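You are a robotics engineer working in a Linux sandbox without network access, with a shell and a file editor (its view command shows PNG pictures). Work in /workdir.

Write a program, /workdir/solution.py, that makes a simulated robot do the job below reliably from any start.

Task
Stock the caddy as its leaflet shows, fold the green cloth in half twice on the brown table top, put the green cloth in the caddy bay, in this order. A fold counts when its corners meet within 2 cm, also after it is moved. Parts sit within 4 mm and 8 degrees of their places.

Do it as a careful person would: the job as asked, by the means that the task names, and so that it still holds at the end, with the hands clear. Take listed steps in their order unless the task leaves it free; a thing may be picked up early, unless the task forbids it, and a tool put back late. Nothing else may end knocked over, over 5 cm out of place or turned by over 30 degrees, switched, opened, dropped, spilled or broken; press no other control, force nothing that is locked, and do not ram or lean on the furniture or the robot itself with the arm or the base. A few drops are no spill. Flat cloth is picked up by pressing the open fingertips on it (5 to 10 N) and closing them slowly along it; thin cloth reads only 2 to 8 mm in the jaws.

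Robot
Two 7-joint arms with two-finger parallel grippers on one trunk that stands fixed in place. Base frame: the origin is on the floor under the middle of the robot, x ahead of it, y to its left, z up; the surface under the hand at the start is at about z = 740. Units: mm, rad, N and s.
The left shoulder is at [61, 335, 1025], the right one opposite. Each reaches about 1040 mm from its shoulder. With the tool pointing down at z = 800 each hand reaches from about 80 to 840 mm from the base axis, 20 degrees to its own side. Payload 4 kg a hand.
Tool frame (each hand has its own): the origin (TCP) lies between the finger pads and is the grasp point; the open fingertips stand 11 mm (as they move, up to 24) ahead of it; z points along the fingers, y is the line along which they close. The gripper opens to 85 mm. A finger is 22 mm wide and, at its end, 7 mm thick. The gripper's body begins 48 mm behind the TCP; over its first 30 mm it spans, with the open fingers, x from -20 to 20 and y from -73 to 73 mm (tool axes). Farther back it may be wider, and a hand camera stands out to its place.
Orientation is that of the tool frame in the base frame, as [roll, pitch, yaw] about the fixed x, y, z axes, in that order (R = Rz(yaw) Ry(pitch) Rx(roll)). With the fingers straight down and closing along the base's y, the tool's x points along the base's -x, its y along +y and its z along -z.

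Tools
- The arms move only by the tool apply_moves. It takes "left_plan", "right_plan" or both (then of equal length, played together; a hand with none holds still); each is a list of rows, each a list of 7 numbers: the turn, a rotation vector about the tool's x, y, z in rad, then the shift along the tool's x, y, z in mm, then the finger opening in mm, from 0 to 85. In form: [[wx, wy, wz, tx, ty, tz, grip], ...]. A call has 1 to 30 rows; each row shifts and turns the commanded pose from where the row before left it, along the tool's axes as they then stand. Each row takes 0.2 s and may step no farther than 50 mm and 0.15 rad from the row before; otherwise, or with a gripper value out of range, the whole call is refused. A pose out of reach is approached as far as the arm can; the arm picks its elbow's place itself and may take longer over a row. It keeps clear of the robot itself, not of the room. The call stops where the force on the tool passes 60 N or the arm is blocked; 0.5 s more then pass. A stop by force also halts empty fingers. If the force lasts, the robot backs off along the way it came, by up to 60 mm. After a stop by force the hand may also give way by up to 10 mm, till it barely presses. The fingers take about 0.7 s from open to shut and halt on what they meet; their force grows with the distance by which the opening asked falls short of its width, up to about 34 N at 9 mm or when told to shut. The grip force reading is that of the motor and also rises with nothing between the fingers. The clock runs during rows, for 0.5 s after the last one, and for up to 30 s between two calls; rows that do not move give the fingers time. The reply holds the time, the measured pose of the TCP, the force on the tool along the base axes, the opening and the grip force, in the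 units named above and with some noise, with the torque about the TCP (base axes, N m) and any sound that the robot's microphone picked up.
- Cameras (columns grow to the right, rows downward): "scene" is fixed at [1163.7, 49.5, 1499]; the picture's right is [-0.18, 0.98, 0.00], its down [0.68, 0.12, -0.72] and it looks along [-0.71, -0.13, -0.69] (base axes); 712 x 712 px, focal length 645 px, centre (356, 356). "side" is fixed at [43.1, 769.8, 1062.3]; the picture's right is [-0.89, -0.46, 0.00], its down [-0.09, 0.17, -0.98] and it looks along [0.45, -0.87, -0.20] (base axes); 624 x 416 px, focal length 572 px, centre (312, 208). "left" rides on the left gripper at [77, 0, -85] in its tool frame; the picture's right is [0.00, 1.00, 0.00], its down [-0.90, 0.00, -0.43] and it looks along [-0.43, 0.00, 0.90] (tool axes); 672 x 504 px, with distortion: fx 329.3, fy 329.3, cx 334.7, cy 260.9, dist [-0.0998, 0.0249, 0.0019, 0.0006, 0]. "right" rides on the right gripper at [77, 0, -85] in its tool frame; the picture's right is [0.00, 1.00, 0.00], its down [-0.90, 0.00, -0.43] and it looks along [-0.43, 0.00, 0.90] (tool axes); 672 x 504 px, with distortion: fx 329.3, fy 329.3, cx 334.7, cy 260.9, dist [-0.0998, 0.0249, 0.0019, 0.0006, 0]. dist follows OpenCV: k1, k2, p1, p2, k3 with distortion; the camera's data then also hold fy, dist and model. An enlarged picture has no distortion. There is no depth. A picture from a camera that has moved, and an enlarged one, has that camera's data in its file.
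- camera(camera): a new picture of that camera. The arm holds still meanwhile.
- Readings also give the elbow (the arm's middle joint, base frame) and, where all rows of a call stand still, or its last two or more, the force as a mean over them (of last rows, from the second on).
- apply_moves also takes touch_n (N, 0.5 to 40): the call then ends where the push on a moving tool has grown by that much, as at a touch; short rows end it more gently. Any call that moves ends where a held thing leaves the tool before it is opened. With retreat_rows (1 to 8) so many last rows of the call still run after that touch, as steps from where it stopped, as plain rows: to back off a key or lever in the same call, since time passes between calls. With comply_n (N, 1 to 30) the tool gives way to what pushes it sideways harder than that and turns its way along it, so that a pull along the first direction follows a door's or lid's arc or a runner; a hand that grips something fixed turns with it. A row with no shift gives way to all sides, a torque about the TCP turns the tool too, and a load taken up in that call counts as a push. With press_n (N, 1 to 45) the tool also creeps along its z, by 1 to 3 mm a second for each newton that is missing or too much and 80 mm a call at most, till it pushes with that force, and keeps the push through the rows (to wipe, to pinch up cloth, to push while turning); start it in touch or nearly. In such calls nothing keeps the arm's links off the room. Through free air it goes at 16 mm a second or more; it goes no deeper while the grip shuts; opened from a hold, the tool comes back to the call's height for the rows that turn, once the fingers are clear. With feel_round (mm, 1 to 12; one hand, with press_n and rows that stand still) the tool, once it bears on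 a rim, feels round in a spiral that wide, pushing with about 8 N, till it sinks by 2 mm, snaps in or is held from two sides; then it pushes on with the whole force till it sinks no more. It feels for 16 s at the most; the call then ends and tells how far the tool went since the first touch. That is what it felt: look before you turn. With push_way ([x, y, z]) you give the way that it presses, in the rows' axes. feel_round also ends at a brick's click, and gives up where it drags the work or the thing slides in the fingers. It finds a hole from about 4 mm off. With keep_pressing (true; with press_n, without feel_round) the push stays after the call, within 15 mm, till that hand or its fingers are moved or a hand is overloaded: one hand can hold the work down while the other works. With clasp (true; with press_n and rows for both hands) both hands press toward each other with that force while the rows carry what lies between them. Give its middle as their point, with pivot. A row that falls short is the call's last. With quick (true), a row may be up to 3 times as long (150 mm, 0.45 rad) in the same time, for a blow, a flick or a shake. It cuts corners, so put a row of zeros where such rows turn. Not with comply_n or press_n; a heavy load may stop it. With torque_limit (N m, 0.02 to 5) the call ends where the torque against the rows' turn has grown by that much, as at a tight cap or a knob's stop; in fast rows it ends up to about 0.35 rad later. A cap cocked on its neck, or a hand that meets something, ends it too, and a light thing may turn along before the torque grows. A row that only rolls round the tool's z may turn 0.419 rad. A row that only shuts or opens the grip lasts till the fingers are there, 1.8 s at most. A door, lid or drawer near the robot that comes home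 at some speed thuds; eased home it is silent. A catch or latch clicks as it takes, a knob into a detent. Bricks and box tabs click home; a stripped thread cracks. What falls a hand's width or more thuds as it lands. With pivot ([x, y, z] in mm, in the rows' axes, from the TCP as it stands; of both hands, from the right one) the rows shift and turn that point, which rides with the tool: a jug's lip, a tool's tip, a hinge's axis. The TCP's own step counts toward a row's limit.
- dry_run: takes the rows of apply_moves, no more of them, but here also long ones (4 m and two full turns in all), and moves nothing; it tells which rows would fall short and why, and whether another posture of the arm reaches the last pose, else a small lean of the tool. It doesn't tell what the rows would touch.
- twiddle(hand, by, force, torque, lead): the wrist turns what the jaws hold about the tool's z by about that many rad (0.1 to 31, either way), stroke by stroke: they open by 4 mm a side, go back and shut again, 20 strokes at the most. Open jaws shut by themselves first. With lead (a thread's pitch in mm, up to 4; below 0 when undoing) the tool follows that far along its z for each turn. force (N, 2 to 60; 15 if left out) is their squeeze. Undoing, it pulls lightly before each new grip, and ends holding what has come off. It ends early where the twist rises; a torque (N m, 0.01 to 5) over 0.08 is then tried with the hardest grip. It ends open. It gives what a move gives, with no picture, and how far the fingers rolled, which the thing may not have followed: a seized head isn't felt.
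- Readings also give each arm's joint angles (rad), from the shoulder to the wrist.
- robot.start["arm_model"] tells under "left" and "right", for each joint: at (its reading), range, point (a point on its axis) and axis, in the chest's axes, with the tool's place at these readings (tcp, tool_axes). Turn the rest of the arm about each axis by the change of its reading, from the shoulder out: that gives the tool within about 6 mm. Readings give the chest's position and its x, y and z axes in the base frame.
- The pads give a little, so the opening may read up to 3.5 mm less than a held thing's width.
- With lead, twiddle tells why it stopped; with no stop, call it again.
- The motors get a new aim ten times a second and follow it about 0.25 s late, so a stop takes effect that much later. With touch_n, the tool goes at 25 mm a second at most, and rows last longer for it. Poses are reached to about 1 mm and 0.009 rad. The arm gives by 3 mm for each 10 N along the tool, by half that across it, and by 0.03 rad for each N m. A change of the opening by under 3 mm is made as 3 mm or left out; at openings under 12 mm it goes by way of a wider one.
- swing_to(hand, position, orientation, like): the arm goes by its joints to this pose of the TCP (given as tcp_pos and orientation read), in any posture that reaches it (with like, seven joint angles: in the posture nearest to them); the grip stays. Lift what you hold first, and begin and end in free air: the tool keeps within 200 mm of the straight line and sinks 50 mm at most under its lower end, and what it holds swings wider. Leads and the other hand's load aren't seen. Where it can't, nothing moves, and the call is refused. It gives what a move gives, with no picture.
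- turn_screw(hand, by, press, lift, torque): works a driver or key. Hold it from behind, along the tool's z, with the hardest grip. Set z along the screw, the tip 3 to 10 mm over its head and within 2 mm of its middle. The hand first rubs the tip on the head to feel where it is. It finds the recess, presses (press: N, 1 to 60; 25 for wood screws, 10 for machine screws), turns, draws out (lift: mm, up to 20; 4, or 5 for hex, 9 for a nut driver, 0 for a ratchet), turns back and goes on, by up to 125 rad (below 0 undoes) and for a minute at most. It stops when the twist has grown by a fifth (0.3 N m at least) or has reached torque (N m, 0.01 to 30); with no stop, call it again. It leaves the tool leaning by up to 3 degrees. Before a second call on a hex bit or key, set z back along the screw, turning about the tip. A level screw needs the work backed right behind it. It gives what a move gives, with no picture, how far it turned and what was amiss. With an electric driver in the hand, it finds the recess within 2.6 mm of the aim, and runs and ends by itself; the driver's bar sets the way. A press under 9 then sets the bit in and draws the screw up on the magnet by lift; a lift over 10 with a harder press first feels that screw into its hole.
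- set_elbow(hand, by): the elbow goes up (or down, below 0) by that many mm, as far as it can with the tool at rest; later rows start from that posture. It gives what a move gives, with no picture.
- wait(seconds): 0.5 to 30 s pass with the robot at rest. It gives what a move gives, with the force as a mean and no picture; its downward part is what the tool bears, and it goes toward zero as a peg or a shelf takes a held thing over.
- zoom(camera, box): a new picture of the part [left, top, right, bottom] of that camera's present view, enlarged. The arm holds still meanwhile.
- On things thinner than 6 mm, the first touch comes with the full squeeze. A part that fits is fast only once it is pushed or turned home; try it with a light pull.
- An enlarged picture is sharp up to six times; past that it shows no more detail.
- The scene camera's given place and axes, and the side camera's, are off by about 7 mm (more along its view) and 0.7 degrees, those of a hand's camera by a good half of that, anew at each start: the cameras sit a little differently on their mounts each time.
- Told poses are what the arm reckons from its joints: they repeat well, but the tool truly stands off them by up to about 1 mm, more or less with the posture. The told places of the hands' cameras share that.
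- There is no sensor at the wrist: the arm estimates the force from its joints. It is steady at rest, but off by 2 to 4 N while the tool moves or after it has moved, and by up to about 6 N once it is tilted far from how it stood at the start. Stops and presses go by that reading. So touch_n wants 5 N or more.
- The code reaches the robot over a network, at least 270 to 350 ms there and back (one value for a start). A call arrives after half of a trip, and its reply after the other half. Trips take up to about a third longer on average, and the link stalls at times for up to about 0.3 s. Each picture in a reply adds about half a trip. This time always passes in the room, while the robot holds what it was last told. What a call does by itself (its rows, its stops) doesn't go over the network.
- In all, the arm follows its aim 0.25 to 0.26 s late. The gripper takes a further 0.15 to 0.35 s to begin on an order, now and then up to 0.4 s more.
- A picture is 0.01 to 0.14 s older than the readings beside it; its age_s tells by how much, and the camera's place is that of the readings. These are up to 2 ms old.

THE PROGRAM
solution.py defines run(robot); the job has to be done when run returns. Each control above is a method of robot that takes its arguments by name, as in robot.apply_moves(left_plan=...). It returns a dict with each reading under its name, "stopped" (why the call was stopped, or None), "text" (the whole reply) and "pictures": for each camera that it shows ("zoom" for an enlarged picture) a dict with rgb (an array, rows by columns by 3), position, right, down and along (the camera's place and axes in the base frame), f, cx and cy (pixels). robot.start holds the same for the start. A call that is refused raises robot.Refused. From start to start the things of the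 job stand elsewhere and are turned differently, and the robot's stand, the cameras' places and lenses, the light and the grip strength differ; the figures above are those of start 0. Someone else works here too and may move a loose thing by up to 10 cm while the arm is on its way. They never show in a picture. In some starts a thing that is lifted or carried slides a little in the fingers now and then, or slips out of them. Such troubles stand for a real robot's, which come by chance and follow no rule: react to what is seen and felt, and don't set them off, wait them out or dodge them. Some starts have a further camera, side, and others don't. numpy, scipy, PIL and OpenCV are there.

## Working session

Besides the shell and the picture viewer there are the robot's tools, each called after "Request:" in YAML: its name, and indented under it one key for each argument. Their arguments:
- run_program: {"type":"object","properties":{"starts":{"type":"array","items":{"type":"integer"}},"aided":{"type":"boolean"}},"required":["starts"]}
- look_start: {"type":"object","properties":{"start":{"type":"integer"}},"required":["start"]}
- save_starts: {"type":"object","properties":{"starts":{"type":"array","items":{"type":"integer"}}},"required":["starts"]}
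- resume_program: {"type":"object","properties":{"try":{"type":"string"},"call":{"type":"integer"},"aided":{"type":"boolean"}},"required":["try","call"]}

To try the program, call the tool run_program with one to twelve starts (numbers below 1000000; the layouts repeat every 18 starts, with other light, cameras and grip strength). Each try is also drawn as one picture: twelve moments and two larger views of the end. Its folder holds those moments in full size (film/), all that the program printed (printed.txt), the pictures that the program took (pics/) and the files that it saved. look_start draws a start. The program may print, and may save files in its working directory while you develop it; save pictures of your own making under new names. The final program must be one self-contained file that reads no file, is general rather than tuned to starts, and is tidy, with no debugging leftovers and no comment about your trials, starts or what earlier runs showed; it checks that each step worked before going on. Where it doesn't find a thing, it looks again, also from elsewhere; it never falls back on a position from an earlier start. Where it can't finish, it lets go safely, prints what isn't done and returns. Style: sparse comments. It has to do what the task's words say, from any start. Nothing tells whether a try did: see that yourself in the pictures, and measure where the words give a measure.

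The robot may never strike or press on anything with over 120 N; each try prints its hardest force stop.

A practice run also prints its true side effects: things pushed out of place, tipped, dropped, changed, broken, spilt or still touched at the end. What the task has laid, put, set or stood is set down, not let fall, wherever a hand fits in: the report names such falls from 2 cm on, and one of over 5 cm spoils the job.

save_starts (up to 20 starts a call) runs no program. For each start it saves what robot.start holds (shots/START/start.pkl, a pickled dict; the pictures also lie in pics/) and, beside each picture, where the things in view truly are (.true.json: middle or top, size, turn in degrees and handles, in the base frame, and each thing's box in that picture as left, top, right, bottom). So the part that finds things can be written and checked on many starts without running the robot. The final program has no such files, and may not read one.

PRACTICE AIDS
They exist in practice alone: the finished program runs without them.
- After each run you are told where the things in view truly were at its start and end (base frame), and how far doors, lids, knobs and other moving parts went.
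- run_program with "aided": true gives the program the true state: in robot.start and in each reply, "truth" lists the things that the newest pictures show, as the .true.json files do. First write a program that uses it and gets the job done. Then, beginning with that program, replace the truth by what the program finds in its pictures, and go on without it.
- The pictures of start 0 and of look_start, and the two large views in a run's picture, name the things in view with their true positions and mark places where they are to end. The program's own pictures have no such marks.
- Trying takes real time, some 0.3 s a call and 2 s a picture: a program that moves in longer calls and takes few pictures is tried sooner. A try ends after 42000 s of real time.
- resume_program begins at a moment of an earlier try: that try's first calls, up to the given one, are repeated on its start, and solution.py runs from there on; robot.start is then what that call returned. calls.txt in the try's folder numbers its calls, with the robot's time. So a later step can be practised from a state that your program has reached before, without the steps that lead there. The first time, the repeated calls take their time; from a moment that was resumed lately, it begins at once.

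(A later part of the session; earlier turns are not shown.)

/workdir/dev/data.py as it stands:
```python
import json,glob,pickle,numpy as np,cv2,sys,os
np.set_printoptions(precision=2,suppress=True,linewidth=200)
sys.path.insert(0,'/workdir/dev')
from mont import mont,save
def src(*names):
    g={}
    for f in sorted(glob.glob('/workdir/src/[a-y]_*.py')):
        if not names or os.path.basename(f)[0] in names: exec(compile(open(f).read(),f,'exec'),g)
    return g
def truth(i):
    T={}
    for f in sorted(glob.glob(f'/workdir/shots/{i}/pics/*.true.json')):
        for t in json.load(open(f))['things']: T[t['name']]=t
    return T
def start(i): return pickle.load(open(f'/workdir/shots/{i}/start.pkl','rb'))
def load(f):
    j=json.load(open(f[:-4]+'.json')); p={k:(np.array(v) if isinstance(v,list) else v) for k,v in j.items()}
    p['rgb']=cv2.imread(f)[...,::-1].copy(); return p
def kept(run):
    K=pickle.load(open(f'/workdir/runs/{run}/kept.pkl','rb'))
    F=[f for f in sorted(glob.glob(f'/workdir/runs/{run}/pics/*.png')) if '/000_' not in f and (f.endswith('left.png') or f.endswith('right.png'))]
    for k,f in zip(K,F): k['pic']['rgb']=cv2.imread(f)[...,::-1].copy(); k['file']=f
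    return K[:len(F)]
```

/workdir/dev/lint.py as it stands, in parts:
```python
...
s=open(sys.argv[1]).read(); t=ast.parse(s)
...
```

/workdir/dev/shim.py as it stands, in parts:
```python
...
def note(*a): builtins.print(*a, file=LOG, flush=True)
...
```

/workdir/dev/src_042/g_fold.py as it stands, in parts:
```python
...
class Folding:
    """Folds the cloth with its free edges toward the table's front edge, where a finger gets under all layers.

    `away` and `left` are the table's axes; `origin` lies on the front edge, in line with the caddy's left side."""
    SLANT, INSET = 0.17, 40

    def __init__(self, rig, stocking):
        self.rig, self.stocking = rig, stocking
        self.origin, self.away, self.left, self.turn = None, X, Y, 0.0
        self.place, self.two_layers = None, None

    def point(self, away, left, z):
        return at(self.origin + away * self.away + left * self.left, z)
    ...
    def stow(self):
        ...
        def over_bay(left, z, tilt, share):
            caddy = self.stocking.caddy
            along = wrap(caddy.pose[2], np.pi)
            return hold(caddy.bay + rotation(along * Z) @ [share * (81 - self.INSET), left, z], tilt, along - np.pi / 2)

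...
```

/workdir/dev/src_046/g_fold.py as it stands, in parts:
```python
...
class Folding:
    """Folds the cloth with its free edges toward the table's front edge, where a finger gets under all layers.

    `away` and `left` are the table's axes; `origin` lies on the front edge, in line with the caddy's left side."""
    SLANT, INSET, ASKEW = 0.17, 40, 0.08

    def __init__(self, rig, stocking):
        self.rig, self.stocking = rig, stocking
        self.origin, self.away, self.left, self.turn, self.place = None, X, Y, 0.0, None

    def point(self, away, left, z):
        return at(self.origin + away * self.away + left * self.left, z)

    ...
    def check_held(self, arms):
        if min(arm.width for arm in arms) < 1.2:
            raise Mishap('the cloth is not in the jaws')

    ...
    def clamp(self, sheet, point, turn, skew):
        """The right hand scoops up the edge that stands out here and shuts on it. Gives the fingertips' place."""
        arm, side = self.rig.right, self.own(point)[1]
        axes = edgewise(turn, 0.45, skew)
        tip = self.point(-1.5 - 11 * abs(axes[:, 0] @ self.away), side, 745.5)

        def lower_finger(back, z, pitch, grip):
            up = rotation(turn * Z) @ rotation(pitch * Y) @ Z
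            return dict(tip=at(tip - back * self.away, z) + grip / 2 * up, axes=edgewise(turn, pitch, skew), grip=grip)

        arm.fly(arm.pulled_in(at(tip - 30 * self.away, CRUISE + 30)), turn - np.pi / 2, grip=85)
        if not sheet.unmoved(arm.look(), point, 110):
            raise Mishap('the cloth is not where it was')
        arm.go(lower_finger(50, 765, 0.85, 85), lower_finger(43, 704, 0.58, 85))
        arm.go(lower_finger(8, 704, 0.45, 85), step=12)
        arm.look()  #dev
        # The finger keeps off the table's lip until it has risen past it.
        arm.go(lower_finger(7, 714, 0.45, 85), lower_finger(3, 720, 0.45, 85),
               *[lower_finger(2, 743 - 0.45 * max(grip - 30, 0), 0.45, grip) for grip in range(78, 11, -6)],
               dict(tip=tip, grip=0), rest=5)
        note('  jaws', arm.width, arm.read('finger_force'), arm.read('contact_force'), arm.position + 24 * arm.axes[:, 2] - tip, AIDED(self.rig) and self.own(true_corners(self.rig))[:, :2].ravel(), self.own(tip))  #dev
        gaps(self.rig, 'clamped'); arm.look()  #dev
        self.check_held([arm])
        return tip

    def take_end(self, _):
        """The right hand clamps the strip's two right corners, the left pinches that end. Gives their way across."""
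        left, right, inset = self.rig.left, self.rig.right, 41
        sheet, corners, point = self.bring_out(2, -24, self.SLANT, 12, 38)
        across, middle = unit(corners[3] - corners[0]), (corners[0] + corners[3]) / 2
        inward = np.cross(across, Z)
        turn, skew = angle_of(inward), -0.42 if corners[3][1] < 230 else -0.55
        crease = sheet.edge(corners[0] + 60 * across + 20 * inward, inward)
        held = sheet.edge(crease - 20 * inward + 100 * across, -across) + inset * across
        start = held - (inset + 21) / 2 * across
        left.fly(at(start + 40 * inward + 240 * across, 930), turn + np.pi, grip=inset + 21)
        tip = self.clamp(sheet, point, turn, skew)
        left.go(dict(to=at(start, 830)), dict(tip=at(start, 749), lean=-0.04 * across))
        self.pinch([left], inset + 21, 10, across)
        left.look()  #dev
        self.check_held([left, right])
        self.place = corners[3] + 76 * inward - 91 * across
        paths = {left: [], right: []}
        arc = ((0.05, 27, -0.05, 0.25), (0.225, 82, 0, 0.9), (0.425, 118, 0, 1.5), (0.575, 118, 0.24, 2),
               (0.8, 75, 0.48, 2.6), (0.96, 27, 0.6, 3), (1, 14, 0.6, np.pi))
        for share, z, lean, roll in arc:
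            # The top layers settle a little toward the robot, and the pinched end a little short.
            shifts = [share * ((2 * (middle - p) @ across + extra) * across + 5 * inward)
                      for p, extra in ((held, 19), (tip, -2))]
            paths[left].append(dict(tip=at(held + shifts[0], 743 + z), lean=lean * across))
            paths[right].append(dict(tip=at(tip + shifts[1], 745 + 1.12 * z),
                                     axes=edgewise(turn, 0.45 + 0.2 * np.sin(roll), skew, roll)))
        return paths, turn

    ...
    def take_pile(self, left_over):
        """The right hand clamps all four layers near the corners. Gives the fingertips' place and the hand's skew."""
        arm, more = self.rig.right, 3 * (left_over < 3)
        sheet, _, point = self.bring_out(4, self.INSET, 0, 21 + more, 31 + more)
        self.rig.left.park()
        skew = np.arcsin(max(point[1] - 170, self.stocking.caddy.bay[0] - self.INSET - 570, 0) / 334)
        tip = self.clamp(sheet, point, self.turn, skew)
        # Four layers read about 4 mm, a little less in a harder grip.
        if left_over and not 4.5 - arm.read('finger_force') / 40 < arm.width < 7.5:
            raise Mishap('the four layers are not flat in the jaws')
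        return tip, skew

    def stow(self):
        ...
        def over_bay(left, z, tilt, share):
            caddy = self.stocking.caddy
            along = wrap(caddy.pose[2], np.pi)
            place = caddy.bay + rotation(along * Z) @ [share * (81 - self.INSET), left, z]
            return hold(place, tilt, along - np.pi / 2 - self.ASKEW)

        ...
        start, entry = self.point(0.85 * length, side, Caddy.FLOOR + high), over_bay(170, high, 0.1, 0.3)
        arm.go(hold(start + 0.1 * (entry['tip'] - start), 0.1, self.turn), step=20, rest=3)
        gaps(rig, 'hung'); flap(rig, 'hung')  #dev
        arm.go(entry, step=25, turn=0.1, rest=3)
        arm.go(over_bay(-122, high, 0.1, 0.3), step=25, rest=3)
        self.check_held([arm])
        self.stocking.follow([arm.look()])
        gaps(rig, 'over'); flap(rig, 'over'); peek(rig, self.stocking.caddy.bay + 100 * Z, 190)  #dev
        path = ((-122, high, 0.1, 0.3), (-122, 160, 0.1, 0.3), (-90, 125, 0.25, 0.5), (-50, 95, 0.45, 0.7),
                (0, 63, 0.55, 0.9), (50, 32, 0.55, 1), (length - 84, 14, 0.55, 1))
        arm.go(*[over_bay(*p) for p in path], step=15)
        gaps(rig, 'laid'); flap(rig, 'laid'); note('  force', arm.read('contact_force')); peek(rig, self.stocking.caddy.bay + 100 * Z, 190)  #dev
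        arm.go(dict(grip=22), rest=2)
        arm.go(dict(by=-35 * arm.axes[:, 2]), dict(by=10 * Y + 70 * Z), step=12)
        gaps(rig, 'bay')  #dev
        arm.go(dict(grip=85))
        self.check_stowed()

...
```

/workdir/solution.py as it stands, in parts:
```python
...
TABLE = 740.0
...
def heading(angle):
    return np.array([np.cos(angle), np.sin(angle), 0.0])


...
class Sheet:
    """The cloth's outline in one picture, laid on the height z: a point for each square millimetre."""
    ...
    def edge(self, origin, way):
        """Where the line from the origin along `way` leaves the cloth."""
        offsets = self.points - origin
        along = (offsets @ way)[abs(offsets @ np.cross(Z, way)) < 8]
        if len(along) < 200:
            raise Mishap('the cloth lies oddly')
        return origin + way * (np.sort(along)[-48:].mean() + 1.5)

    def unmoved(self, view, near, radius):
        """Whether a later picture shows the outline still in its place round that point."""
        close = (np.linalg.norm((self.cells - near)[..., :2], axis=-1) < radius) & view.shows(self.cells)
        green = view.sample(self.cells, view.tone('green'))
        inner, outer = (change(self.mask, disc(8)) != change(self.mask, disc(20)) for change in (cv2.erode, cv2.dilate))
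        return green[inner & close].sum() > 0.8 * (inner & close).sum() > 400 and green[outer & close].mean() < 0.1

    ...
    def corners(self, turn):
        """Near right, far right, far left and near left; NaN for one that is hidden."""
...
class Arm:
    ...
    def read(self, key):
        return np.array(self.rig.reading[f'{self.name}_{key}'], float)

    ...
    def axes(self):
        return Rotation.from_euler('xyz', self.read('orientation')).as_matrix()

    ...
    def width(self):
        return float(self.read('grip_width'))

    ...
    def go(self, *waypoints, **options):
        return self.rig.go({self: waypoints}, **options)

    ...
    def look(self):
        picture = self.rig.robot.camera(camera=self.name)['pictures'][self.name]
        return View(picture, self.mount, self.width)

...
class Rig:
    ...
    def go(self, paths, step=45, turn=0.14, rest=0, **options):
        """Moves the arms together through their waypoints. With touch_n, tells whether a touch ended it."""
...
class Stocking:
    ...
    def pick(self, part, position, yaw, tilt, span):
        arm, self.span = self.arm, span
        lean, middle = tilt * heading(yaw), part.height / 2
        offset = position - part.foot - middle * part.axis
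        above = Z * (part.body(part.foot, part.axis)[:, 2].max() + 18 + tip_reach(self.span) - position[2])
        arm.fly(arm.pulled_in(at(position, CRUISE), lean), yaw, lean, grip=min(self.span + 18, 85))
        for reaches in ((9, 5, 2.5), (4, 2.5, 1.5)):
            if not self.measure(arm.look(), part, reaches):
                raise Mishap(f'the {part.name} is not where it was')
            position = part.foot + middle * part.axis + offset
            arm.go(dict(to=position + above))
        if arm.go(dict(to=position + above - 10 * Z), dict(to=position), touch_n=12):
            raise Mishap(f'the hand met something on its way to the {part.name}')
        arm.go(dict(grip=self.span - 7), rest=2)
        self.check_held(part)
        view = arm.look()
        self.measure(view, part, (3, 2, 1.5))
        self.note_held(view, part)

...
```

```bash
cd /workdir; cat dev/t79.py; cat dev/x19.py
```

```text
import sys,re,ast; sys.path.insert(0,'dev')
from data import *
g=src(); g['note']=lambda *a:None; globals().update(g)
np.set_printoptions(precision=1,suppress=True,linewidth=220)
R=[];ims=[];lab=[]
for pat in sys.argv[1:]:
  for r in sorted(glob.glob(f'runs/{pat}_*')):
    L=open(r+'/log.txt').read()
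    if '\nfold2 ' not in L: continue
    tc=float(re.findall(r'^clamped .* t (\S+)',L[:L.index('\ndown ')],re.M)[-1]); K=kept(r[5:])
    c=[i for i,k in enumerate(K) if k['hand']=='left' and k['time']<tc]
    if not c: continue
    k=K[c[-1]]; kr=K[c[-1]+1]
    v=View(k['pic'],k['mount'],85); p=spot_cloth([v]); s=Sheet(v,p,TABLE+4); C=s.corners(0)
    vr=View(kr['pic'],kr['mount'],85); sr=Sheet(vr,p,TABLE+4)
    T=np.array(k['truth']['green cloth']['own_corners'])
    across=unit(C[3]-C[0]); middle=(C[0]+C[3])/2; inward=np.cross(across,Z)
    tm=(T.mean(0)-middle)@across
    D=(40,55,70,85,100)
    e=lambda s,q:np.array([(s.edge(C[0 if q<0 else 3]+d*inward-q*40*across,q*across)-middle)@across for d in D])
    eL,eR,eR2=e(s,1),e(s,-1),e(sr,-1); sh=(eR2-eR).mean()
    c0=(sr.corners(0)[0]-C[0])@across
    row=[tm,sh,c0,sh-tm,(eL+eR).mean()/2+sh-tm,(s.centre-middle)@across+sh-tm,eR2.mean()-tm,(sr.corners(0)[0]-middle)@across-tm,(eL+eR).mean()/2+sh/2-tm]
    print(r[5:],int(r[-3:])%18,np.array(row),eR2-eR); R.append(row)
    if len(ims)<3: ims.append(kr['pic']['rgb']); lab.append(r[-3:])
R=np.array(R); print(np.nanmean(R,0)); print(np.nanstd(R,0)); save('dev/a.png',mont(ims,3,0.6,lab))
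import glob
s=''.join(open(f).read() for f in sorted(glob.glob('src/[a-y]_*.py')))+open('dev/shim.py').read()
def rep(a,b):
    global s
    assert s.count(a)==1,a; s=s.replace(a,b)
rep("right.go(dict(by=-38 * right.axes[:, 2]), step=10)","right.go(dict(by=self.OUT[0] * across - self.OUT[1] * heading(turn) + self.OUT[2] * Z), step=10)")
rep("def over_bay(left, z, tilt, share):","def over_bay(left, z, tilt, share, askew=None):")
rep("along - np.pi / 2 - self.ASKEW)","along - np.pi / 2 - (self.ASKEW if askew is None else askew))")
rep("over_bay(170, high, 0.1, 0.3)","over_bay(170, high, 0.1, 0.3)")
rep("arm.go(over_bay(-122, high, 0.1, 0.3), step=25, rest=3)","arm.go(over_bay(-122, high, 0.1, self.PATH[0][3]), step=25, rest=3)")
rep(s[s.index("        path = ((-122, high, 0.1, 0.3)"):s.index("        arm.go(*[over_bay(*p) for p in path], step=15)")],"        path = ((-122, high, 0.1, self.PATH[0][3]), *self.PATH)\n")
s+='''
_run = run
def run(robot):
    k = layout(Rig(robot))
    r = 1 if k in (7, 0, 10, 9, 16, 3) else 2
    w = 1 if k in (7, 11, 9, 15) else 2 if k in (0, 1, 16, 2) else 3
    Folding.OUT = {1: (10, 32, 12), 2: (28, 30, 10)}[r]
    Folding.ASKEW, Folding.PATH = {
        1: (-0.06, ((-122,160,.1,-.3),(-90,125,.25,-.2),(-50,95,.45,0),(0,63,.55,.45),(50,32,.55,1.05),(43,14,.55,1.15))),
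        2: (0.08, ((-122,160,.1,-.3),(-90,125,.25,-.2),(-50,95,.45,0),(0,63,.55,.45),(50,32,.55,.9),(43,14,.55,1.2,-.15))),
        3: (0, ((-122,160,.1,-.3),(-90,125,.25,-.3),(-50,95,.45,-.2),(0,63,.55,.2),(50,32,.55,.75),(43,14,.55,1.25)))}[w]
    note('VAR', k, 'R', r, 'W', w)
    _run(robot)
'''
compile(s,'s','exec'); open('solution.py','w').write(s)
```

```bash
cd /workdir; time python3 dev/t79.py 047 048 2>&1 | tail -30; cat src/d_sheet.py
```

```text
Traceback (most recent call last):
  File "/workdir/dev/t79.py", line 8, in <module>
    L=open(r+'/log.txt').read()
      ~~~~^^^^^^^^^^^^^^
FileNotFoundError: [Errno 2] No such file or directory: 'runs/047_start421/log.txt'
# ---------------------------------------------------------------- the cloth

CLOTH = np.array([305.0, 365.0])


def disc(radius):
    return cv2.getStructuringElement(cv2.MORPH_ELLIPSE, (2 * radius + 1,) * 2)


def largest(mask):
    """The mask's largest patch, without holes."""
    contours = cv2.findContours(mask.astype(np.uint8), cv2.RETR_EXTERNAL, cv2.CHAIN_APPROX_NONE)[0]
    patch = np.zeros(mask.shape, np.uint8)
    return cv2.drawContours(patch, [max(contours, key=cv2.contourArea)], -1, 1, -1) if contours else patch


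def spot_cloth(views):
    """The middle of the green that the pictures show on the table, or None."""
    cells = grid((280, -600), (1000, 750), 4, TABLE)
    green = sum(v.sample(cells, v.tone('green')) * v.shows(cells) for v in views) > 0.5
    patch = cells[largest(cv2.morphologyEx(green.astype(np.uint8), cv2.MORPH_CLOSE, disc(2))) > 0]
    return patch.mean(0) if len(patch) > 300 else None


class Sheet:
    """The cloth's outline in one picture, laid on the height z: a point for each square millimetre."""

    def __init__(self, view, around, z=TABLE + 1.5):
        cells = grid(around - 380, around + 380, 1, z)
        shown = view.shows(cells)
        green = (view.sample(cells, view.tone('green')) > 0.5) & shown
        green = largest(cv2.morphologyEx(cv2.morphologyEx(green.astype(np.uint8), cv2.MORPH_CLOSE, disc(5)),
                                         cv2.MORPH_OPEN, disc(2)))
        if green.sum() < 3000:
            raise Mishap('the cloth is not in view')
        # A pale stripe may run along the edge; it is less red than the table.
        red, near = view.sample(cells, view.hues[0]), cv2.dilate(green, disc(6)) > 0
        table = np.percentile(red[(cv2.dilate(green, disc(14)) > 0) & ~near & shown], 70)
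        pale = (red < table - 0.17) & (view.sample(cells, view.hues[1]) < 0.05) & near & shown
        self.view, self.cells, self.mask = view, cells, largest(pale | (green > 0))
        self.points = cells[self.mask > 0]
        self.centre, self.area = self.points.mean(0), len(self.points)

    def edge(self, origin, way):
        """Where the line from the origin along `way` leaves the cloth."""
        offsets = self.points - origin
        along = (offsets @ way)[abs(offsets @ np.cross(Z, way)) < 8]
        if len(along) < 200:
            raise Mishap('the cloth lies oddly')
        return origin + way * (np.sort(along)[-48:].mean() + 1.5)

    def unmoved(self, view, near, radius):
        """Whether a later picture shows the outline still in its place round that point."""
        close = (np.linalg.norm((self.cells - near)[..., :2], axis=-1) < radius) & view.shows(self.cells)
        green = view.sample(self.cells, view.tone('green'))
        inner, outer = (change(self.mask, disc(8)) != change(self.mask, disc(20)) for change in (cv2.erode, cv2.dilate))
        note('  unmoved', (inner & close).sum(), green[inner & close].mean(), green[outer & close].mean())  #dev
        return green[inner & close].sum() > 0.8 * (inner & close).sum() > 400 and green[outer & close].mean() < 0.1

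    def turn(self):
        """The direction of the sides that run most nearly away from the robot."""
        return wrap(np.radians(cv2.minAreaRect(self.points[:, :2].astype(np.float32))[2]), np.pi / 2)

    def corners(self, turn):
        """Near right, far right, far left and near left; NaN for one that is hidden."""
        found = []
        for way in (heading(turn + np.pi / 4 * k) for k in (-3, -1, 1, 3)):
            corner = self.points[np.argpartition(self.points @ way, -100)[-100:]].mean(0) + 6 * way
            found.append(corner if self.view.shows(corner + 9 * ring(8)).all() else np.full(3, np.nan))
        return np.array(found)


def sound_corners(corners):
    """The flat cloth's corners, with one that is hidden or rucked up rebuilt from the rest. None if they don't fit."""
    sides = np.roll(corners, -1, 0) - corners
    misfit = np.nan_to_num(abs(np.linalg.norm(sides, axis=1) - np.tile(CLOTH, 2)), nan=99)
    if np.all(misfit < 9):
        return corners
    loose = [k for k in range(4) if misfit[k - 3] < 9 and misfit[k - 2] < 9]
    if not loose:
        return None
    k, corners = min(loose, key=lambda k: abs(sides[k - 3] @ sides[k - 2])), corners.copy()
    corners[k] = corners[k - 1] + corners[k - 3] - corners[k - 2]
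    return corners


def calibrate_on_cloth(sheets, mount):
    """Sets the camera's `mount` so that its pictures of the flat cloth agree. Gives the corners, or None."""
    turn = sheets[0].turn()
    rays = [s.view.local(s.corners(turn)) for s in sheets]

    def lifted(x):
        seen = np.array([s.view.lift(r, TABLE + 1.5, x) for s, r in zip(sheets, rays)])
        return seen, np.nansum(seen, 0) / np.where(np.isfinite(seen).any(0), np.isfinite(seen).sum(0), np.nan)

    def misses(x):
        seen, corners = lifted(x)
        sides = np.linalg.norm(corners - np.roll(corners, -1, 0), axis=1) - np.tile(CLOTH, 2)
        return np.nan_to_num(np.r_[(seen - corners)[..., :2].ravel(), sides, x / MOUNT_SPREAD * 0.7])

    x = least_squares(misses, mount, loss='soft_l1', x_scale=MOUNT_SPREAD).x
    fit = least_squares(misses, x, loss='cauchy', x_scale=MOUNT_SPREAD)
    seen, corners = lifted(fit.x)
    if (np.linalg.norm(seen - corners, axis=-1) < 3).sum() < 8:
        return None
    mount[:] = fit.x
    return sound_corners(corners)


def front_edge(views, cloth):
    """The table's edge between the cloth and the robot, a line that all views show: a point on it, and its normal."""
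    best = (0, None, None)
    for turn in np.arange(-0.12, 0.121, 0.006):
        cells = at(cloth, 0) + grid((-380, -200), (-100, 200), 1, TABLE)[:, ::5] @ rotation(turn * Z).T
        scores = []
        for view in views:
            shades, shown = view.sample(cells, view.shades), view.shows(cells)
            brown = (view.sample(cells, view.hues[0]) > 0.08)[4:] & shown[4:] & shown[:-4]
            change = np.minimum(np.linalg.norm(shades[4:] - shades[:-4], axis=-1), 20)
            scores.append((change * brown).mean(1))
        score = np.prod(scores, 0)
        k = np.argmax(score)
        if score[k] > best[0]:
            near = slice(max(k - 4, 0), k + 5)
            best = (score[k], np.average(cells[2:-2, 40][near], 0, score[near]), heading(turn))
    note('  edge', round(best[0] ** (1 / 3), 1), best[1], best[2] * 57)  #dev
    return best[1:] if best[0] > 5 ** len(views) else None

real	0m0.723s
user	0m0.852s
sys	0m0.057s
```

```bash
cd /workdir; ls runs | tail -40; ls runs/048_start421; time python3 dev/t79.py 048 2>&1 | tail -30
```

```text
045_start422
045_start426
045_start427
045_start428
046_start421
046_start423
046_start424
046_start425
046_start429
046_start430
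046_start431
046_start432
046_start433
046_start434
046_start435
046_start437
047_start421
047_start423
047_start424
047_start425
047_start429
047_start430
047_start431
047_start432
047_start433
047_start434
047_start435
047_start437
048_start421
048_start423
048_start424
048_start425
048_start429
048_start430
048_start431
048_start432
048_start433
048_start434
048_start435
048_start437
calls.txt
film
film.png
kept.pkl
log.txt
pics
printed.txt
solution.py
048_start421 7 [   3.2    0.9    1.8   -2.3    6.3    6.  -172.4 -185.8    5.9] [1.6 1.2 1.  0.5 0.2]
048_start423 9 [  -0.3   -0.9   -2.2   -0.6    5.2    6.  -173.2 -184.2    5.7] [-0.8 -0.9 -0.6 -1.1 -1.2]
048_start424 10 [  -0.1   -0.9   -1.4   -0.8    5.5    5.7 -172.9 -183.8    5.9] [-0.7 -0.5 -0.8 -1.2 -1.1]
048_start425 11 [   3.7    1.8    2.2   -1.9    6.     6.2 -172.5 -185.6    5.1] [2.3 2.  2.1 1.5 1.3]
048_start429 15 [   0.7    0.8    0.2    0.1    7.8    7.9 -171.2 -184.7    7.4] [0.6 0.7 0.9 1.  0.5]
048_start430 16 [  -0.3   -2.1   -2.5   -1.8    5.     5.3 -173.3 -184.9    6.1] [-1.5 -1.7 -2.2 -2.5 -2.6]
048_start431 17 [  -0.3   -2.     0.    -1.7    5.1    5.5 -173.1 -183.2    6.1] [-1.6 -1.9 -1.9 -2.3 -2.4]
048_start432 0 [   3.5    1.1    1.2   -2.3    5.6    5.9 -173.  -185.9    5. ] [1.9 1.8 1.1 0.6 0.4]
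048_start433 1 [   3.4    0.4    1.6   -3.1    5.3    4.8 -171.7 -185.     5.2] [0.9 0.3 0.5 0.  0. ]
048_start434 2 [  -0.1   -1.6   -1.9   -1.5    2.8    3.9 -174.8 -183.3    3.6] [-1.8 -1.5 -1.6 -1.6 -1.4]
048_start435 3 [   1.1    0.1   -0.4   -1.     7.5    7.  -171.3 -185.7    7.4] [ 0.7  0.6  0.1 -0.2 -0.6]
048_start437 5 [  -0.3   -1.4   -0.9   -1.1    6.     6.1 -172.2 -183.9    6.7] [-0.6 -0.9 -1.4 -2.  -2.2]
[   1.2   -0.3   -0.2   -1.5    5.7    5.9 -172.6 -184.7    5.8]
[1.7 1.3 1.6 0.8 1.2 1.  1.  0.9 1. ]
real	0m15.305s
user	0m14.575s
sys	0m1.151s
```

```bash
cd /workdir; python3 - <<'E'
p='src/g_fold.py'; s=open(p).read()
def rep(a,b):
    global s
    assert s.count(a)==1,a; s=s.replace(a,b)
rep("SLANT, INSET, ASKEW = 0.17, 40, 0.08","SLANT, INSET = 0.17, 40")
rep("along - np.pi / 2 - self.ASKEW)","along - np.pi / 2)")
rep('''shuts on it. Gives the fingertips' place."""
        arm, side = self.rig.right''','''shuts on it.

        Gives the fingertips' place, and the hand's picture of that edge from before."""
        arm, side = self.rig.right''')
rep('''        if not sheet.unmoved(arm.look(), point, 110):
''','''        view = arm.look()
        if not sheet.unmoved(view, point, 110):
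''')
rep('''        self.check_held([arm])
        return tip

''','''        self.check_held([arm])
        return tip, view

''')
rep('''        tip = self.clamp(sheet, point, turn, skew)
''','''        tip, view = self.clamp(sheet, point, turn, skew)
        # The picture from right over this end places the strip more exactly.
        close = Sheet(view, self.place, TABLE + 4)
        lines = [corners[0] + depth * inward + 40 * across for depth in range(40, 101, 15)]
        off = np.mean([close.edge(line, -across) - sheet.edge(line, -across) for line in lines], 0) @ across
        middle = middle + (np.clip(off, -4, 4) + 1) * across
        note('  off', off)  #dev
''')
rep("tip = self.clamp(sheet, point, self.turn, skew)","tip, _ = self.clamp(sheet, point, self.turn, skew)")
rep("right.go(dict(by=-38 * right.axes[:, 2]), step=10)","right.go(dict(by=10 * across - 32 * heading(turn) + 12 * Z), step=10)")
rep("arm.go(over_bay(-122, high, 0.1, 0.3), step=25, rest=3)","arm.go(over_bay(-122, high, 0.1, -0.3), step=25, rest=3)")
rep('''        path = ((-122, high, 0.1, 0.3), (-122, 160, 0.1, 0.3), (-90, 125, 0.25, 0.5), (-50, 95, 0.45, 0.7),
                (0, 63, 0.55, 0.9), (50, 32, 0.55, 1), (length - 84, 14, 0.55, 1))
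''','''        # Drawn in on a diagonal, the pile spreads to its full width.
        path = ((-122, high, 0.1, -0.3), (-122, 160, 0.1, -0.3), (-90, 125, 0.25, -0.3), (-50, 95, 0.45, -0.2),
                (0, 63, 0.55, 0.2), (50, 32, 0.55, 0.75), (length - 84, 14, 0.55, 1.25))
''')
open(p,'w').write(s)
E
dev/final.sh dev/final_049.py 2>&1 | tail -1; python3 dev/lint.py dev/final_049.py; awk 'length>120' dev/final_049.py; diff dev/final_046.py dev/final_049.py; cp dev/final_049.py solution.py; cat dev/t73.py; cat dev/t77.py; cat dev/chk.py
```

```text
1533 dev/final_049.py
unused def run
1226c1226
<     SLANT, INSET, ASKEW = 0.17, 40, 0.08
---
>     SLANT, INSET = 0.17, 40
1390c1390,1392
<         """The right hand scoops up the edge that stands out here and shuts on it. Gives the fingertips' place."""
---
>         """The right hand scoops up the edge that stands out here and shuts on it.
> 
>         Gives the fingertips' place, and the hand's picture of that edge from before."""
1400c1402,1403
<         if not sheet.unmoved(arm.look(), point, 110):
---
>         view = arm.look()
>         if not sheet.unmoved(view, point, 110):
1409c1412
<         return tip
---
>         return tip, view
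1422c1425,1430
<         tip = self.clamp(sheet, point, turn, skew)
---
>         tip, view = self.clamp(sheet, point, turn, skew)
>         # The picture from right over this end places the strip more exactly.
>         close = Sheet(view, self.place, TABLE + 4)
>         lines = [corners[0] + depth * inward + 40 * across for depth in range(40, 101, 15)]
>         off = np.mean([close.edge(line, -across) - sheet.edge(line, -across) for line in lines], 0) @ across
>         middle = middle + (np.clip(off, -4, 4) + 1) * across
1448c1456
<         right.go(dict(by=-38 * right.axes[:, 2]), step=10)
---
>         right.go(dict(by=10 * across - 32 * heading(turn) + 12 * Z), step=10)
1461c1469
<         tip = self.clamp(sheet, point, self.turn, skew)
---
>         tip, _ = self.clamp(sheet, point, self.turn, skew)
1480c1488
<             return hold(place, tilt, along - np.pi / 2 - self.ASKEW)
---
>             return hold(place, tilt, along - np.pi / 2)
1487c1495
<         arm.go(over_bay(-122, high, 0.1, 0.3), step=25, rest=3)
---
>         arm.go(over_bay(-122, high, 0.1, -0.3), step=25, rest=3)
1490,1491c1498,1500
<         path = ((-122, high, 0.1, 0.3), (-122, 160, 0.1, 0.3), (-90, 125, 0.25, 0.5), (-50, 95, 0.45, 0.7),
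<                 (0, 63, 0.55, 0.9), (50, 32, 0.55, 1), (length - 84, 14, 0.55, 1))
---
>         # Drawn in on a diagonal, the pile spreads to its full width.
>         path = ((-122, high, 0.1, -0.3), (-122, 160, 0.1, -0.3), (-90, 125, 0.25, -0.3), (-50, 95, 0.45, -0.2),
>                 (0, 63, 0.55, 0.2), (50, 32, 0.55, 0.75), (length - 84, 14, 0.55, 1.25))
import sys; sys.path.insert(0,'dev')
from data import *
g=src(); g['note']=lambda *a:None; globals().update(g)
ims=[];lab=[]
for r in sorted(glob.glob(f'runs/{sys.argv[1]}_*')):
    f=sorted(glob.glob(r+'/pics/*right.png'))[-1]
    v=View(load(f),None,85)
    cells=grid((300,-600),(900,0),3,752); gr=largest((v.sample(cells,v.tone('green'))*v.shows(cells))>0.5); M=cells[gr>0].mean(0)
    a,b=np.meshgrid(np.arange(120,-120,-0.55),np.arange(120,-120,-0.55),indexing='ij')
    im=v.sample(at(M,752)-a[...,None]*Y+b[...,None]*X).astype(np.uint8).copy()
    cv2.line(im,(5,425),(41,425),(255,255,0),2)
    ims.append(im); lab.append(r[-3:])
save('dev/a.png',mont(ims,4,1,lab))
import sys; sys.path.insert(0,'dev')
from data import *
g=src(); g['note']=lambda *a:None; globals().update(g)
ims=[];lab=[]
for r in sorted(glob.glob(f'runs/{sys.argv[1]}_*')):
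    for f in sorted(glob.glob(r+'/pics/*left.png'))[4:]:
        v=View(load(f),None,85); p=spot_cloth([v])
        if p is None or v.told[2]<1000: continue
        try: s=Sheet(v,p,744)
        except Exception: continue
        if 24000<s.area<36000: break
    else: continue
    a,b=np.meshgrid(np.arange(105,-105,-0.75),np.arange(110,-110,-0.75),indexing='ij')
    im=v.sample(at(s.centre,746)+a[...,None]*X+b[...,None]*Y).astype(np.uint8).copy()
    cv2.line(im,(5,270),(32,270),(255,255,0),2); ims.append(im); lab.append(r[-3:])
    f=sorted(glob.glob(r+'/pics/*right.png'))[-1]; v=View(load(f),None,85)
    cells=grid((300,-600),(900,0),3,752); gr=largest((v.sample(cells,v.tone('green'))*v.shows(cells))>0.5); M=cells[gr>0].mean(0)
    im=v.sample(at(M,752)-a[...,None]*Y+b[...,None]*X).astype(np.uint8).copy(); ims.append(im); lab.append('')
save('dev/a.png',mont(ims,6,1,lab))
import numpy as np,sys,itertools
for line in open(sys.argv[1]):
    v=list(map(float,line.split())); n=int(v[0]); cx,cy,turn=v[1:4]; P=np.array(v[4:13]).reshape(3,3); C=np.array(v[13:25]).reshape(4,3)
    a=np.radians(turn+90); R=np.array([[np.cos(a),-np.sin(a)],[np.sin(a),np.cos(a)]])
    own=(P[:,:2]-[cx,cy])@R; off=np.linalg.norm(own-[[-127.6,60.1],[-127.3,-6],[-127.6,-62]],axis=1)
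    print(n,'seat',off.round(1),'z',P[:,2]-[767,800,779],'corners',round(max(np.linalg.norm(p-q) for p,q in itertools.combinations(C,2)),1))
```

Request:
run_program:
  starts: [436,438,439,440,441,442,443,444,445,446,447,448]

```text
start 436: the program ran to its end; ended at 303 s after 131 calls; force stops 0; side effects: none; picture: runs/049_start436/film.png
truly, at the start (base frame, mm): blue caddy middle [513.0, -364.0, 773.0], turned -91.0 degrees; filler tub middle [706.0, -125.0, 761.0], turned 80.0 degrees; roller sleeve middle [653.0, -205.0, 778.0], turned -27.0 degrees; stain bottle middle [496.0, -170.0, 773.0], turned 81.0 degrees; green cloth middle [586.0, 98.0, 741.0], its own corners [[415.0, -83.0, 741.0], [719.0, -98.0, 741.0], [746.0, 266.0, 741.0], [441.0, 281.0, 741.0]], 100% lying open; brown table top top [680.0, 175.0, 740.0], turned -90.0 degrees; caddy bay top [548.0, -364.0, 746.0], turned -91.0 degrees; white mailer right inner wall middle [490.0, 337.0, 741.0], turned to 0.0 degrees (shut 90.0, open 0.0); white mailer right wall top middle [490.0, 369.0, 741.0], turned to 0.0 degrees (shut 90.0, open 0.0)
truly, at the end (base frame, mm): blue caddy middle [513.0, -364.0, 773.0], turned -91.0 degrees; filler tub middle [387.0, -301.0, 767.0], turned -47.0 degrees; roller sleeve middle [386.0, -368.0, 800.0], turned -162.0 degrees; stain bottle middle [384.0, -424.0, 779.0], turned 154.0 degrees; green cloth middle [557.0, -366.0, 753.0], its own corners [[646.0, -287.0, 748.0], [638.0, -294.0, 752.0], [637.0, -288.0, 747.0], [633.0, -290.0, 748.0]], 27% lying open; caddy bay top [548.0, -364.0, 746.0], turned -91.0 degrees; white mailer front wall middle [404.0, 520.0, 741.0], turned to 0.0 degrees (shut 90.0, open 0.0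); white mailer right front ear middle [405.0, 410.0, 741.0], turned to -0.0 degrees (shut 90.0, open 0.0); white mailer right outer wall middle [490.0, 402.0, 741.0], turned to -0.0 degrees (shut 90.0, open 0.0); white mailer left front ear middle [405.0, 630.0, 741.0], turned to -0.0 degrees (shut 90.0, open 0.0); white mailer right wall top middle [490.0, 369.0, 741.0], turned to 0.0 degrees (shut 90.0, open 0.0); white mailer right inner wall middle [490.0, 337.0, 741.0], turned to 0.0 degrees (shut 90.0, open 0.0); white mailer left outer wall middle [490.0, 638.0, 741.0], turned to -0.0 degrees (shut 90.0, open 0.0); white mailer left inner wall middle [490.0, 703.0, 741.0], turned to 0.0 degrees (shut 90.0, open 0.0); white mailer right lid wing middle [661.0, 422.0, 741.0], turned to 0.0 degrees (shut 90.0, open 0.0); touch-up paint pot middle [420.0, 785.0, 755.0], turned -90.0 degrees
truly, parts that move: white mailer right inner wall turns from 90 (shut) to 0 (open) degrees: 0 at the start, 0 to 0 on the way, 0 at the end; white mailer right wall top turns from 90 (shut) to 0 (open) degrees: 0 at the start, 0 to 0 on the way, 0 at the end; white mailer front wall turns from 90 (shut) to 0 (open) degrees: 0 at the start, 0 to 0 on the way, 0 at the end; white mailer right front ear turns from 90 (shut) to 0 (open) degrees: -0 at the start, -0 to -0 on the way, -0 at the end; white mailer right outer wall turns from 90 (shut) to 0 (open) degrees: -0 at the start, -0 to -0 on the way, -0 at the end; white mailer left front ear turns from 90 (shut) to 0 (open) degrees: -0 at the start, -0 to -0 on the way, -0 at the end; white mailer left outer wall turns from 90 (shut) to 0 (open) degrees: -0 at the start, -0 to -0 on the way, -0 at the end; white mailer back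 wall turns from 90 (shut) to 0 (open) degrees: -0 at the start, -0 to -0 on the way, -0 at the end

start 438: the program ran to its end; ended at 293 s after 131 calls; force stops 0; side effects: none; picture: runs/049_start438/film.png
truly, at the start (base frame, mm): blue caddy middle [521.0, -358.0, 773.0], turned -84.0 degrees; filler tub middle [379.0, -185.0, 761.0], turned -3.0 degrees; roller sleeve middle [668.0, -192.0, 778.0], turned 33.0 degrees; stain bottle middle [540.0, -196.0, 773.0], turned -97.0 degrees; green cloth middle [526.0, 93.0, 741.0], its own corners [[371.0, -101.0, 741.0], [676.0, -91.0, 741.0], [672.0, 274.0, 741.0], [367.0, 264.0, 741.0]], 100% lying open; brown table top top [680.0, 175.0, 740.0], turned -90.0 degrees; caddy bay top [556.0, -354.0, 746.0], turned -84.0 degrees
truly, at the end (base frame, mm): blue caddy middle [521.0, -358.0, 773.0], turned -84.0 degrees; filler tub middle [388.0, -313.0, 767.0], turned -26.0 degrees; roller sleeve middle [394.0, -378.0, 800.0], turned -103.0 degrees; stain bottle middle [401.0, -435.0, 779.0], turned -19.0 degrees; green cloth middle [560.0, -358.0, 754.0], its own corners [[637.0, -267.0, 748.0], [630.0, -275.0, 752.0], [630.0, -271.0, 747.0], [624.0, -271.0, 748.0]], 26% lying open; brown table top top [680.0, 175.0, 740.0], turned -90.0 degrees; caddy bay top [556.0, -354.0, 746.0], turned -84.0 degrees; white mailer front wall middle [404.0, 520.0, 741.0], turned to 0.0 degrees (shut 90.0, open 0.0); white mailer right front ear middle [405.0, 410.0, 741.0], turned to -0.0 degrees (shut 90.0, open 0.0); white mailer middle [490.0, 520.0, 741.0], turned -90.0 degrees; white mailer right outer wall middle [490.0, 402.0, 741.0], turned to -0.0 degrees (shut 90.0, open 0.0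); white mailer left front ear middle [405.0, 630.0, 741.0], turned to -0.0 degrees (shut 90.0, open 0.0); white mailer right wall top middle [490.0, 369.0, 741.0], turned to 0.0 degrees (shut 90.0, open 0.0); white mailer right inner wall middle [490.0, 337.0, 741.0], turned to 0.0 degrees (shut 90.0, open 0.0); white mailer left outer wall middle [490.0, 638.0, 741.0], turned to -0.0 degrees (shut 90.0, open 0.0); white mailer back wall middle [576.0, 520.0, 741.0], turned to -0.0 degrees (shut 90.0, open 0.0)
truly, parts that move: white mailer front wall turns from 90 (shut) to 0 (open) degrees: 0 at the start, 0 to 0 on the way, 0 at the end; white mailer right front ear turns from 90 (shut) to 0 (open) degrees: -0 at the start, -0 to -0 on the way, -0 at the end; white mailer right outer wall turns from 90 (shut) to 0 (open) degrees: -0 at the start, -0 to -0 on the way, -0 at the end; white mailer left front ear turns from 90 (shut) to 0 (open) degrees: -0 at the start, -0 to -0 on the way, -0 at the end; white mailer right wall top turns from 90 (shut) to 0 (open) degrees: 0 at the start, 0 to 0 on the way, 0 at the end; white mailer right inner wall turns from 90 (shut) to 0 (open) degrees: 0 at the start, 0 to 0 on the way, 0 at the end; white mailer left outer wall turns from 90 (shut) to 0 (open) degrees: -0 at the start, -0 to -0 on the way, -0 at the end; white mailer back wall turns from 90 (shut) to 0 (open) degrees: -0 at the start, -0 to -0 on the way, -0 at the end

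start 439: the program ran to its end; ended at 290 s after 131 calls; force stops 0; side effects: none; picture: runs/049_start439/film.png
truly, at the start (base frame, mm): blue caddy middle [538.0, -224.0, 773.0], turned -89.0 degrees; filler tub middle [614.0, -35.0, 761.0], turned -85.0 degrees; roller sleeve middle [734.0, -25.0, 778.0], turned 23.0 degrees; stain bottle middle [514.0, -86.0, 773.0], turned -84.0 degrees; green cloth middle [545.0, 197.0, 741.0], its own corners [[389.0, 3.0, 741.0], [694.0, 12.0, 741.0], [691.0, 377.0, 741.0], [386.0, 368.0, 741.0]], 100% lying open; brown table top top [680.0, 325.0, 740.0], turned -90.0 degrees; caddy bay top [573.0, -223.0, 746.0], turned -89.0 degrees; leaflet middle [873.0, 107.0, 873.0], turned -91.0 degrees; white mailer right inner wall middle [490.0, 487.0, 741.0], turned to 0.0 degrees (shut 90.0, open 0.0); white mailer right wall top middle [490.0, 519.0, 741.0], turned to 0.0 degrees (shut 90.0, open 0.0)
truly, at the end (base frame, mm): blue caddy middle [538.0, -224.0, 773.0], turned -89.0 degrees; filler tub middle [409.0, -167.0, 767.0], turned -137.0 degrees; roller sleeve middle [410.0, -233.0, 800.0], turned 26.0 degrees; stain bottle middle [412.0, -290.0, 779.0], turned -81.0 degrees; green cloth middle [578.0, -227.0, 751.0], its own corners [[668.0, -150.0, 750.0], [658.0, -155.0, 752.0], [666.0, -155.0, 747.0], [662.0, -155.0, 749.0]], 27% lying open; brown table top top [680.0, 325.0, 740.0], turned -90.0 degrees; caddy bay top [573.0, -223.0, 746.0], turned -89.0 degrees; white mailer right front ear middle [405.0, 560.0, 741.0], turned to -0.0 degrees (shut 90.0, open 0.0); white mailer right inner wall middle [490.0, 487.0, 741.0], turned to 0.0 degrees (shut 90.0, open 0.0); white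 mailer right wall top middle [490.0, 519.0, 741.0], turned to 0.0 degrees (shut 90.0, open 0.0); white mailer right outer wall middle [490.0, 552.0, 741.0], turned to -0.0 degrees (shut 90.0, open 0.0); white mailer front wall middle [404.0, 670.0, 741.0], turned to 0.0 degrees (shut 90.0, open 0.0); white mailer right back ear middle [575.0, 560.0, 741.0], turned to 0.0 degrees (shut 90.0, open 0.0); white mailer middle [490.0, 670.0, 741.0], turned -90.0 degrees; white mailer back wall middle [576.0, 670.0, 741.0], turned to -0.0 degrees (shut 90.0, open 0.0); white mailer right lid wing middle [661.0, 571.0, 741.0], turned to 0.0 degrees (shut 90.0, open 0.0)
truly, parts that move: white mailer right inner wall turns from 90 (shut) to 0 (open) degrees: 0 at the start, 0 to 0 on the way, 0 at the end; white mailer right wall top turns from 90 (shut) to 0 (open) degrees: 0 at the start, 0 to 0 on the way, 0 at the end; white mailer right front ear turns from 90 (shut) to 0 (open) degrees: -0 at the start, -0 to -0 on the way, -0 at the end; white mailer right outer wall turns from 90 (shut) to 0 (open) degrees: -0 at the start, -0 to -0 on the way, -0 at the end; white mailer front wall turns from 90 (shut) to 0 (open) degrees: 0 at the start, 0 to 0 on the way, 0 at the end; white mailer right back ear turns from 90 (shut) to 0 (open) degrees: 0 at the start, 0 to 0 on the way, 0 at the end; white mailer back wall turns from 90 (shut) to 0 (open) degrees: -0 at the start, -0 to -0 on the way, -0 at the end; white mailer right lid wing turns from 90 (shut) to 0 (open) degrees: 0 at the start, 0 to 0 on the way, 0 at the end

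start 440: the program ran to its end; ended at 432 s after 199 calls; force stops 0; side effects: none; picture: runs/049_start440/film.png
truly, at the start (base frame, mm): blue caddy middle [556.0, -333.0, 773.0], turned -90.0 degrees; filler tub middle [455.0, -171.0, 761.0], turned -71.0 degrees; roller sleeve middle [569.0, -161.0, 778.0], turned -18.0 degrees; stain bottle middle [690.0, -115.0, 773.0], turned -45.0 degrees; green cloth middle [534.0, 130.0, 741.0], its own corners [[397.0, -77.0, 741.0], [700.0, -40.0, 741.0], [664.0, 323.0, 741.0], [361.0, 286.0, 741.0]], 100% lying open; brown table top top [680.0, 225.0, 740.0], turned -90.0 degrees; caddy bay top [591.0, -334.0, 746.0], turned -90.0 degrees
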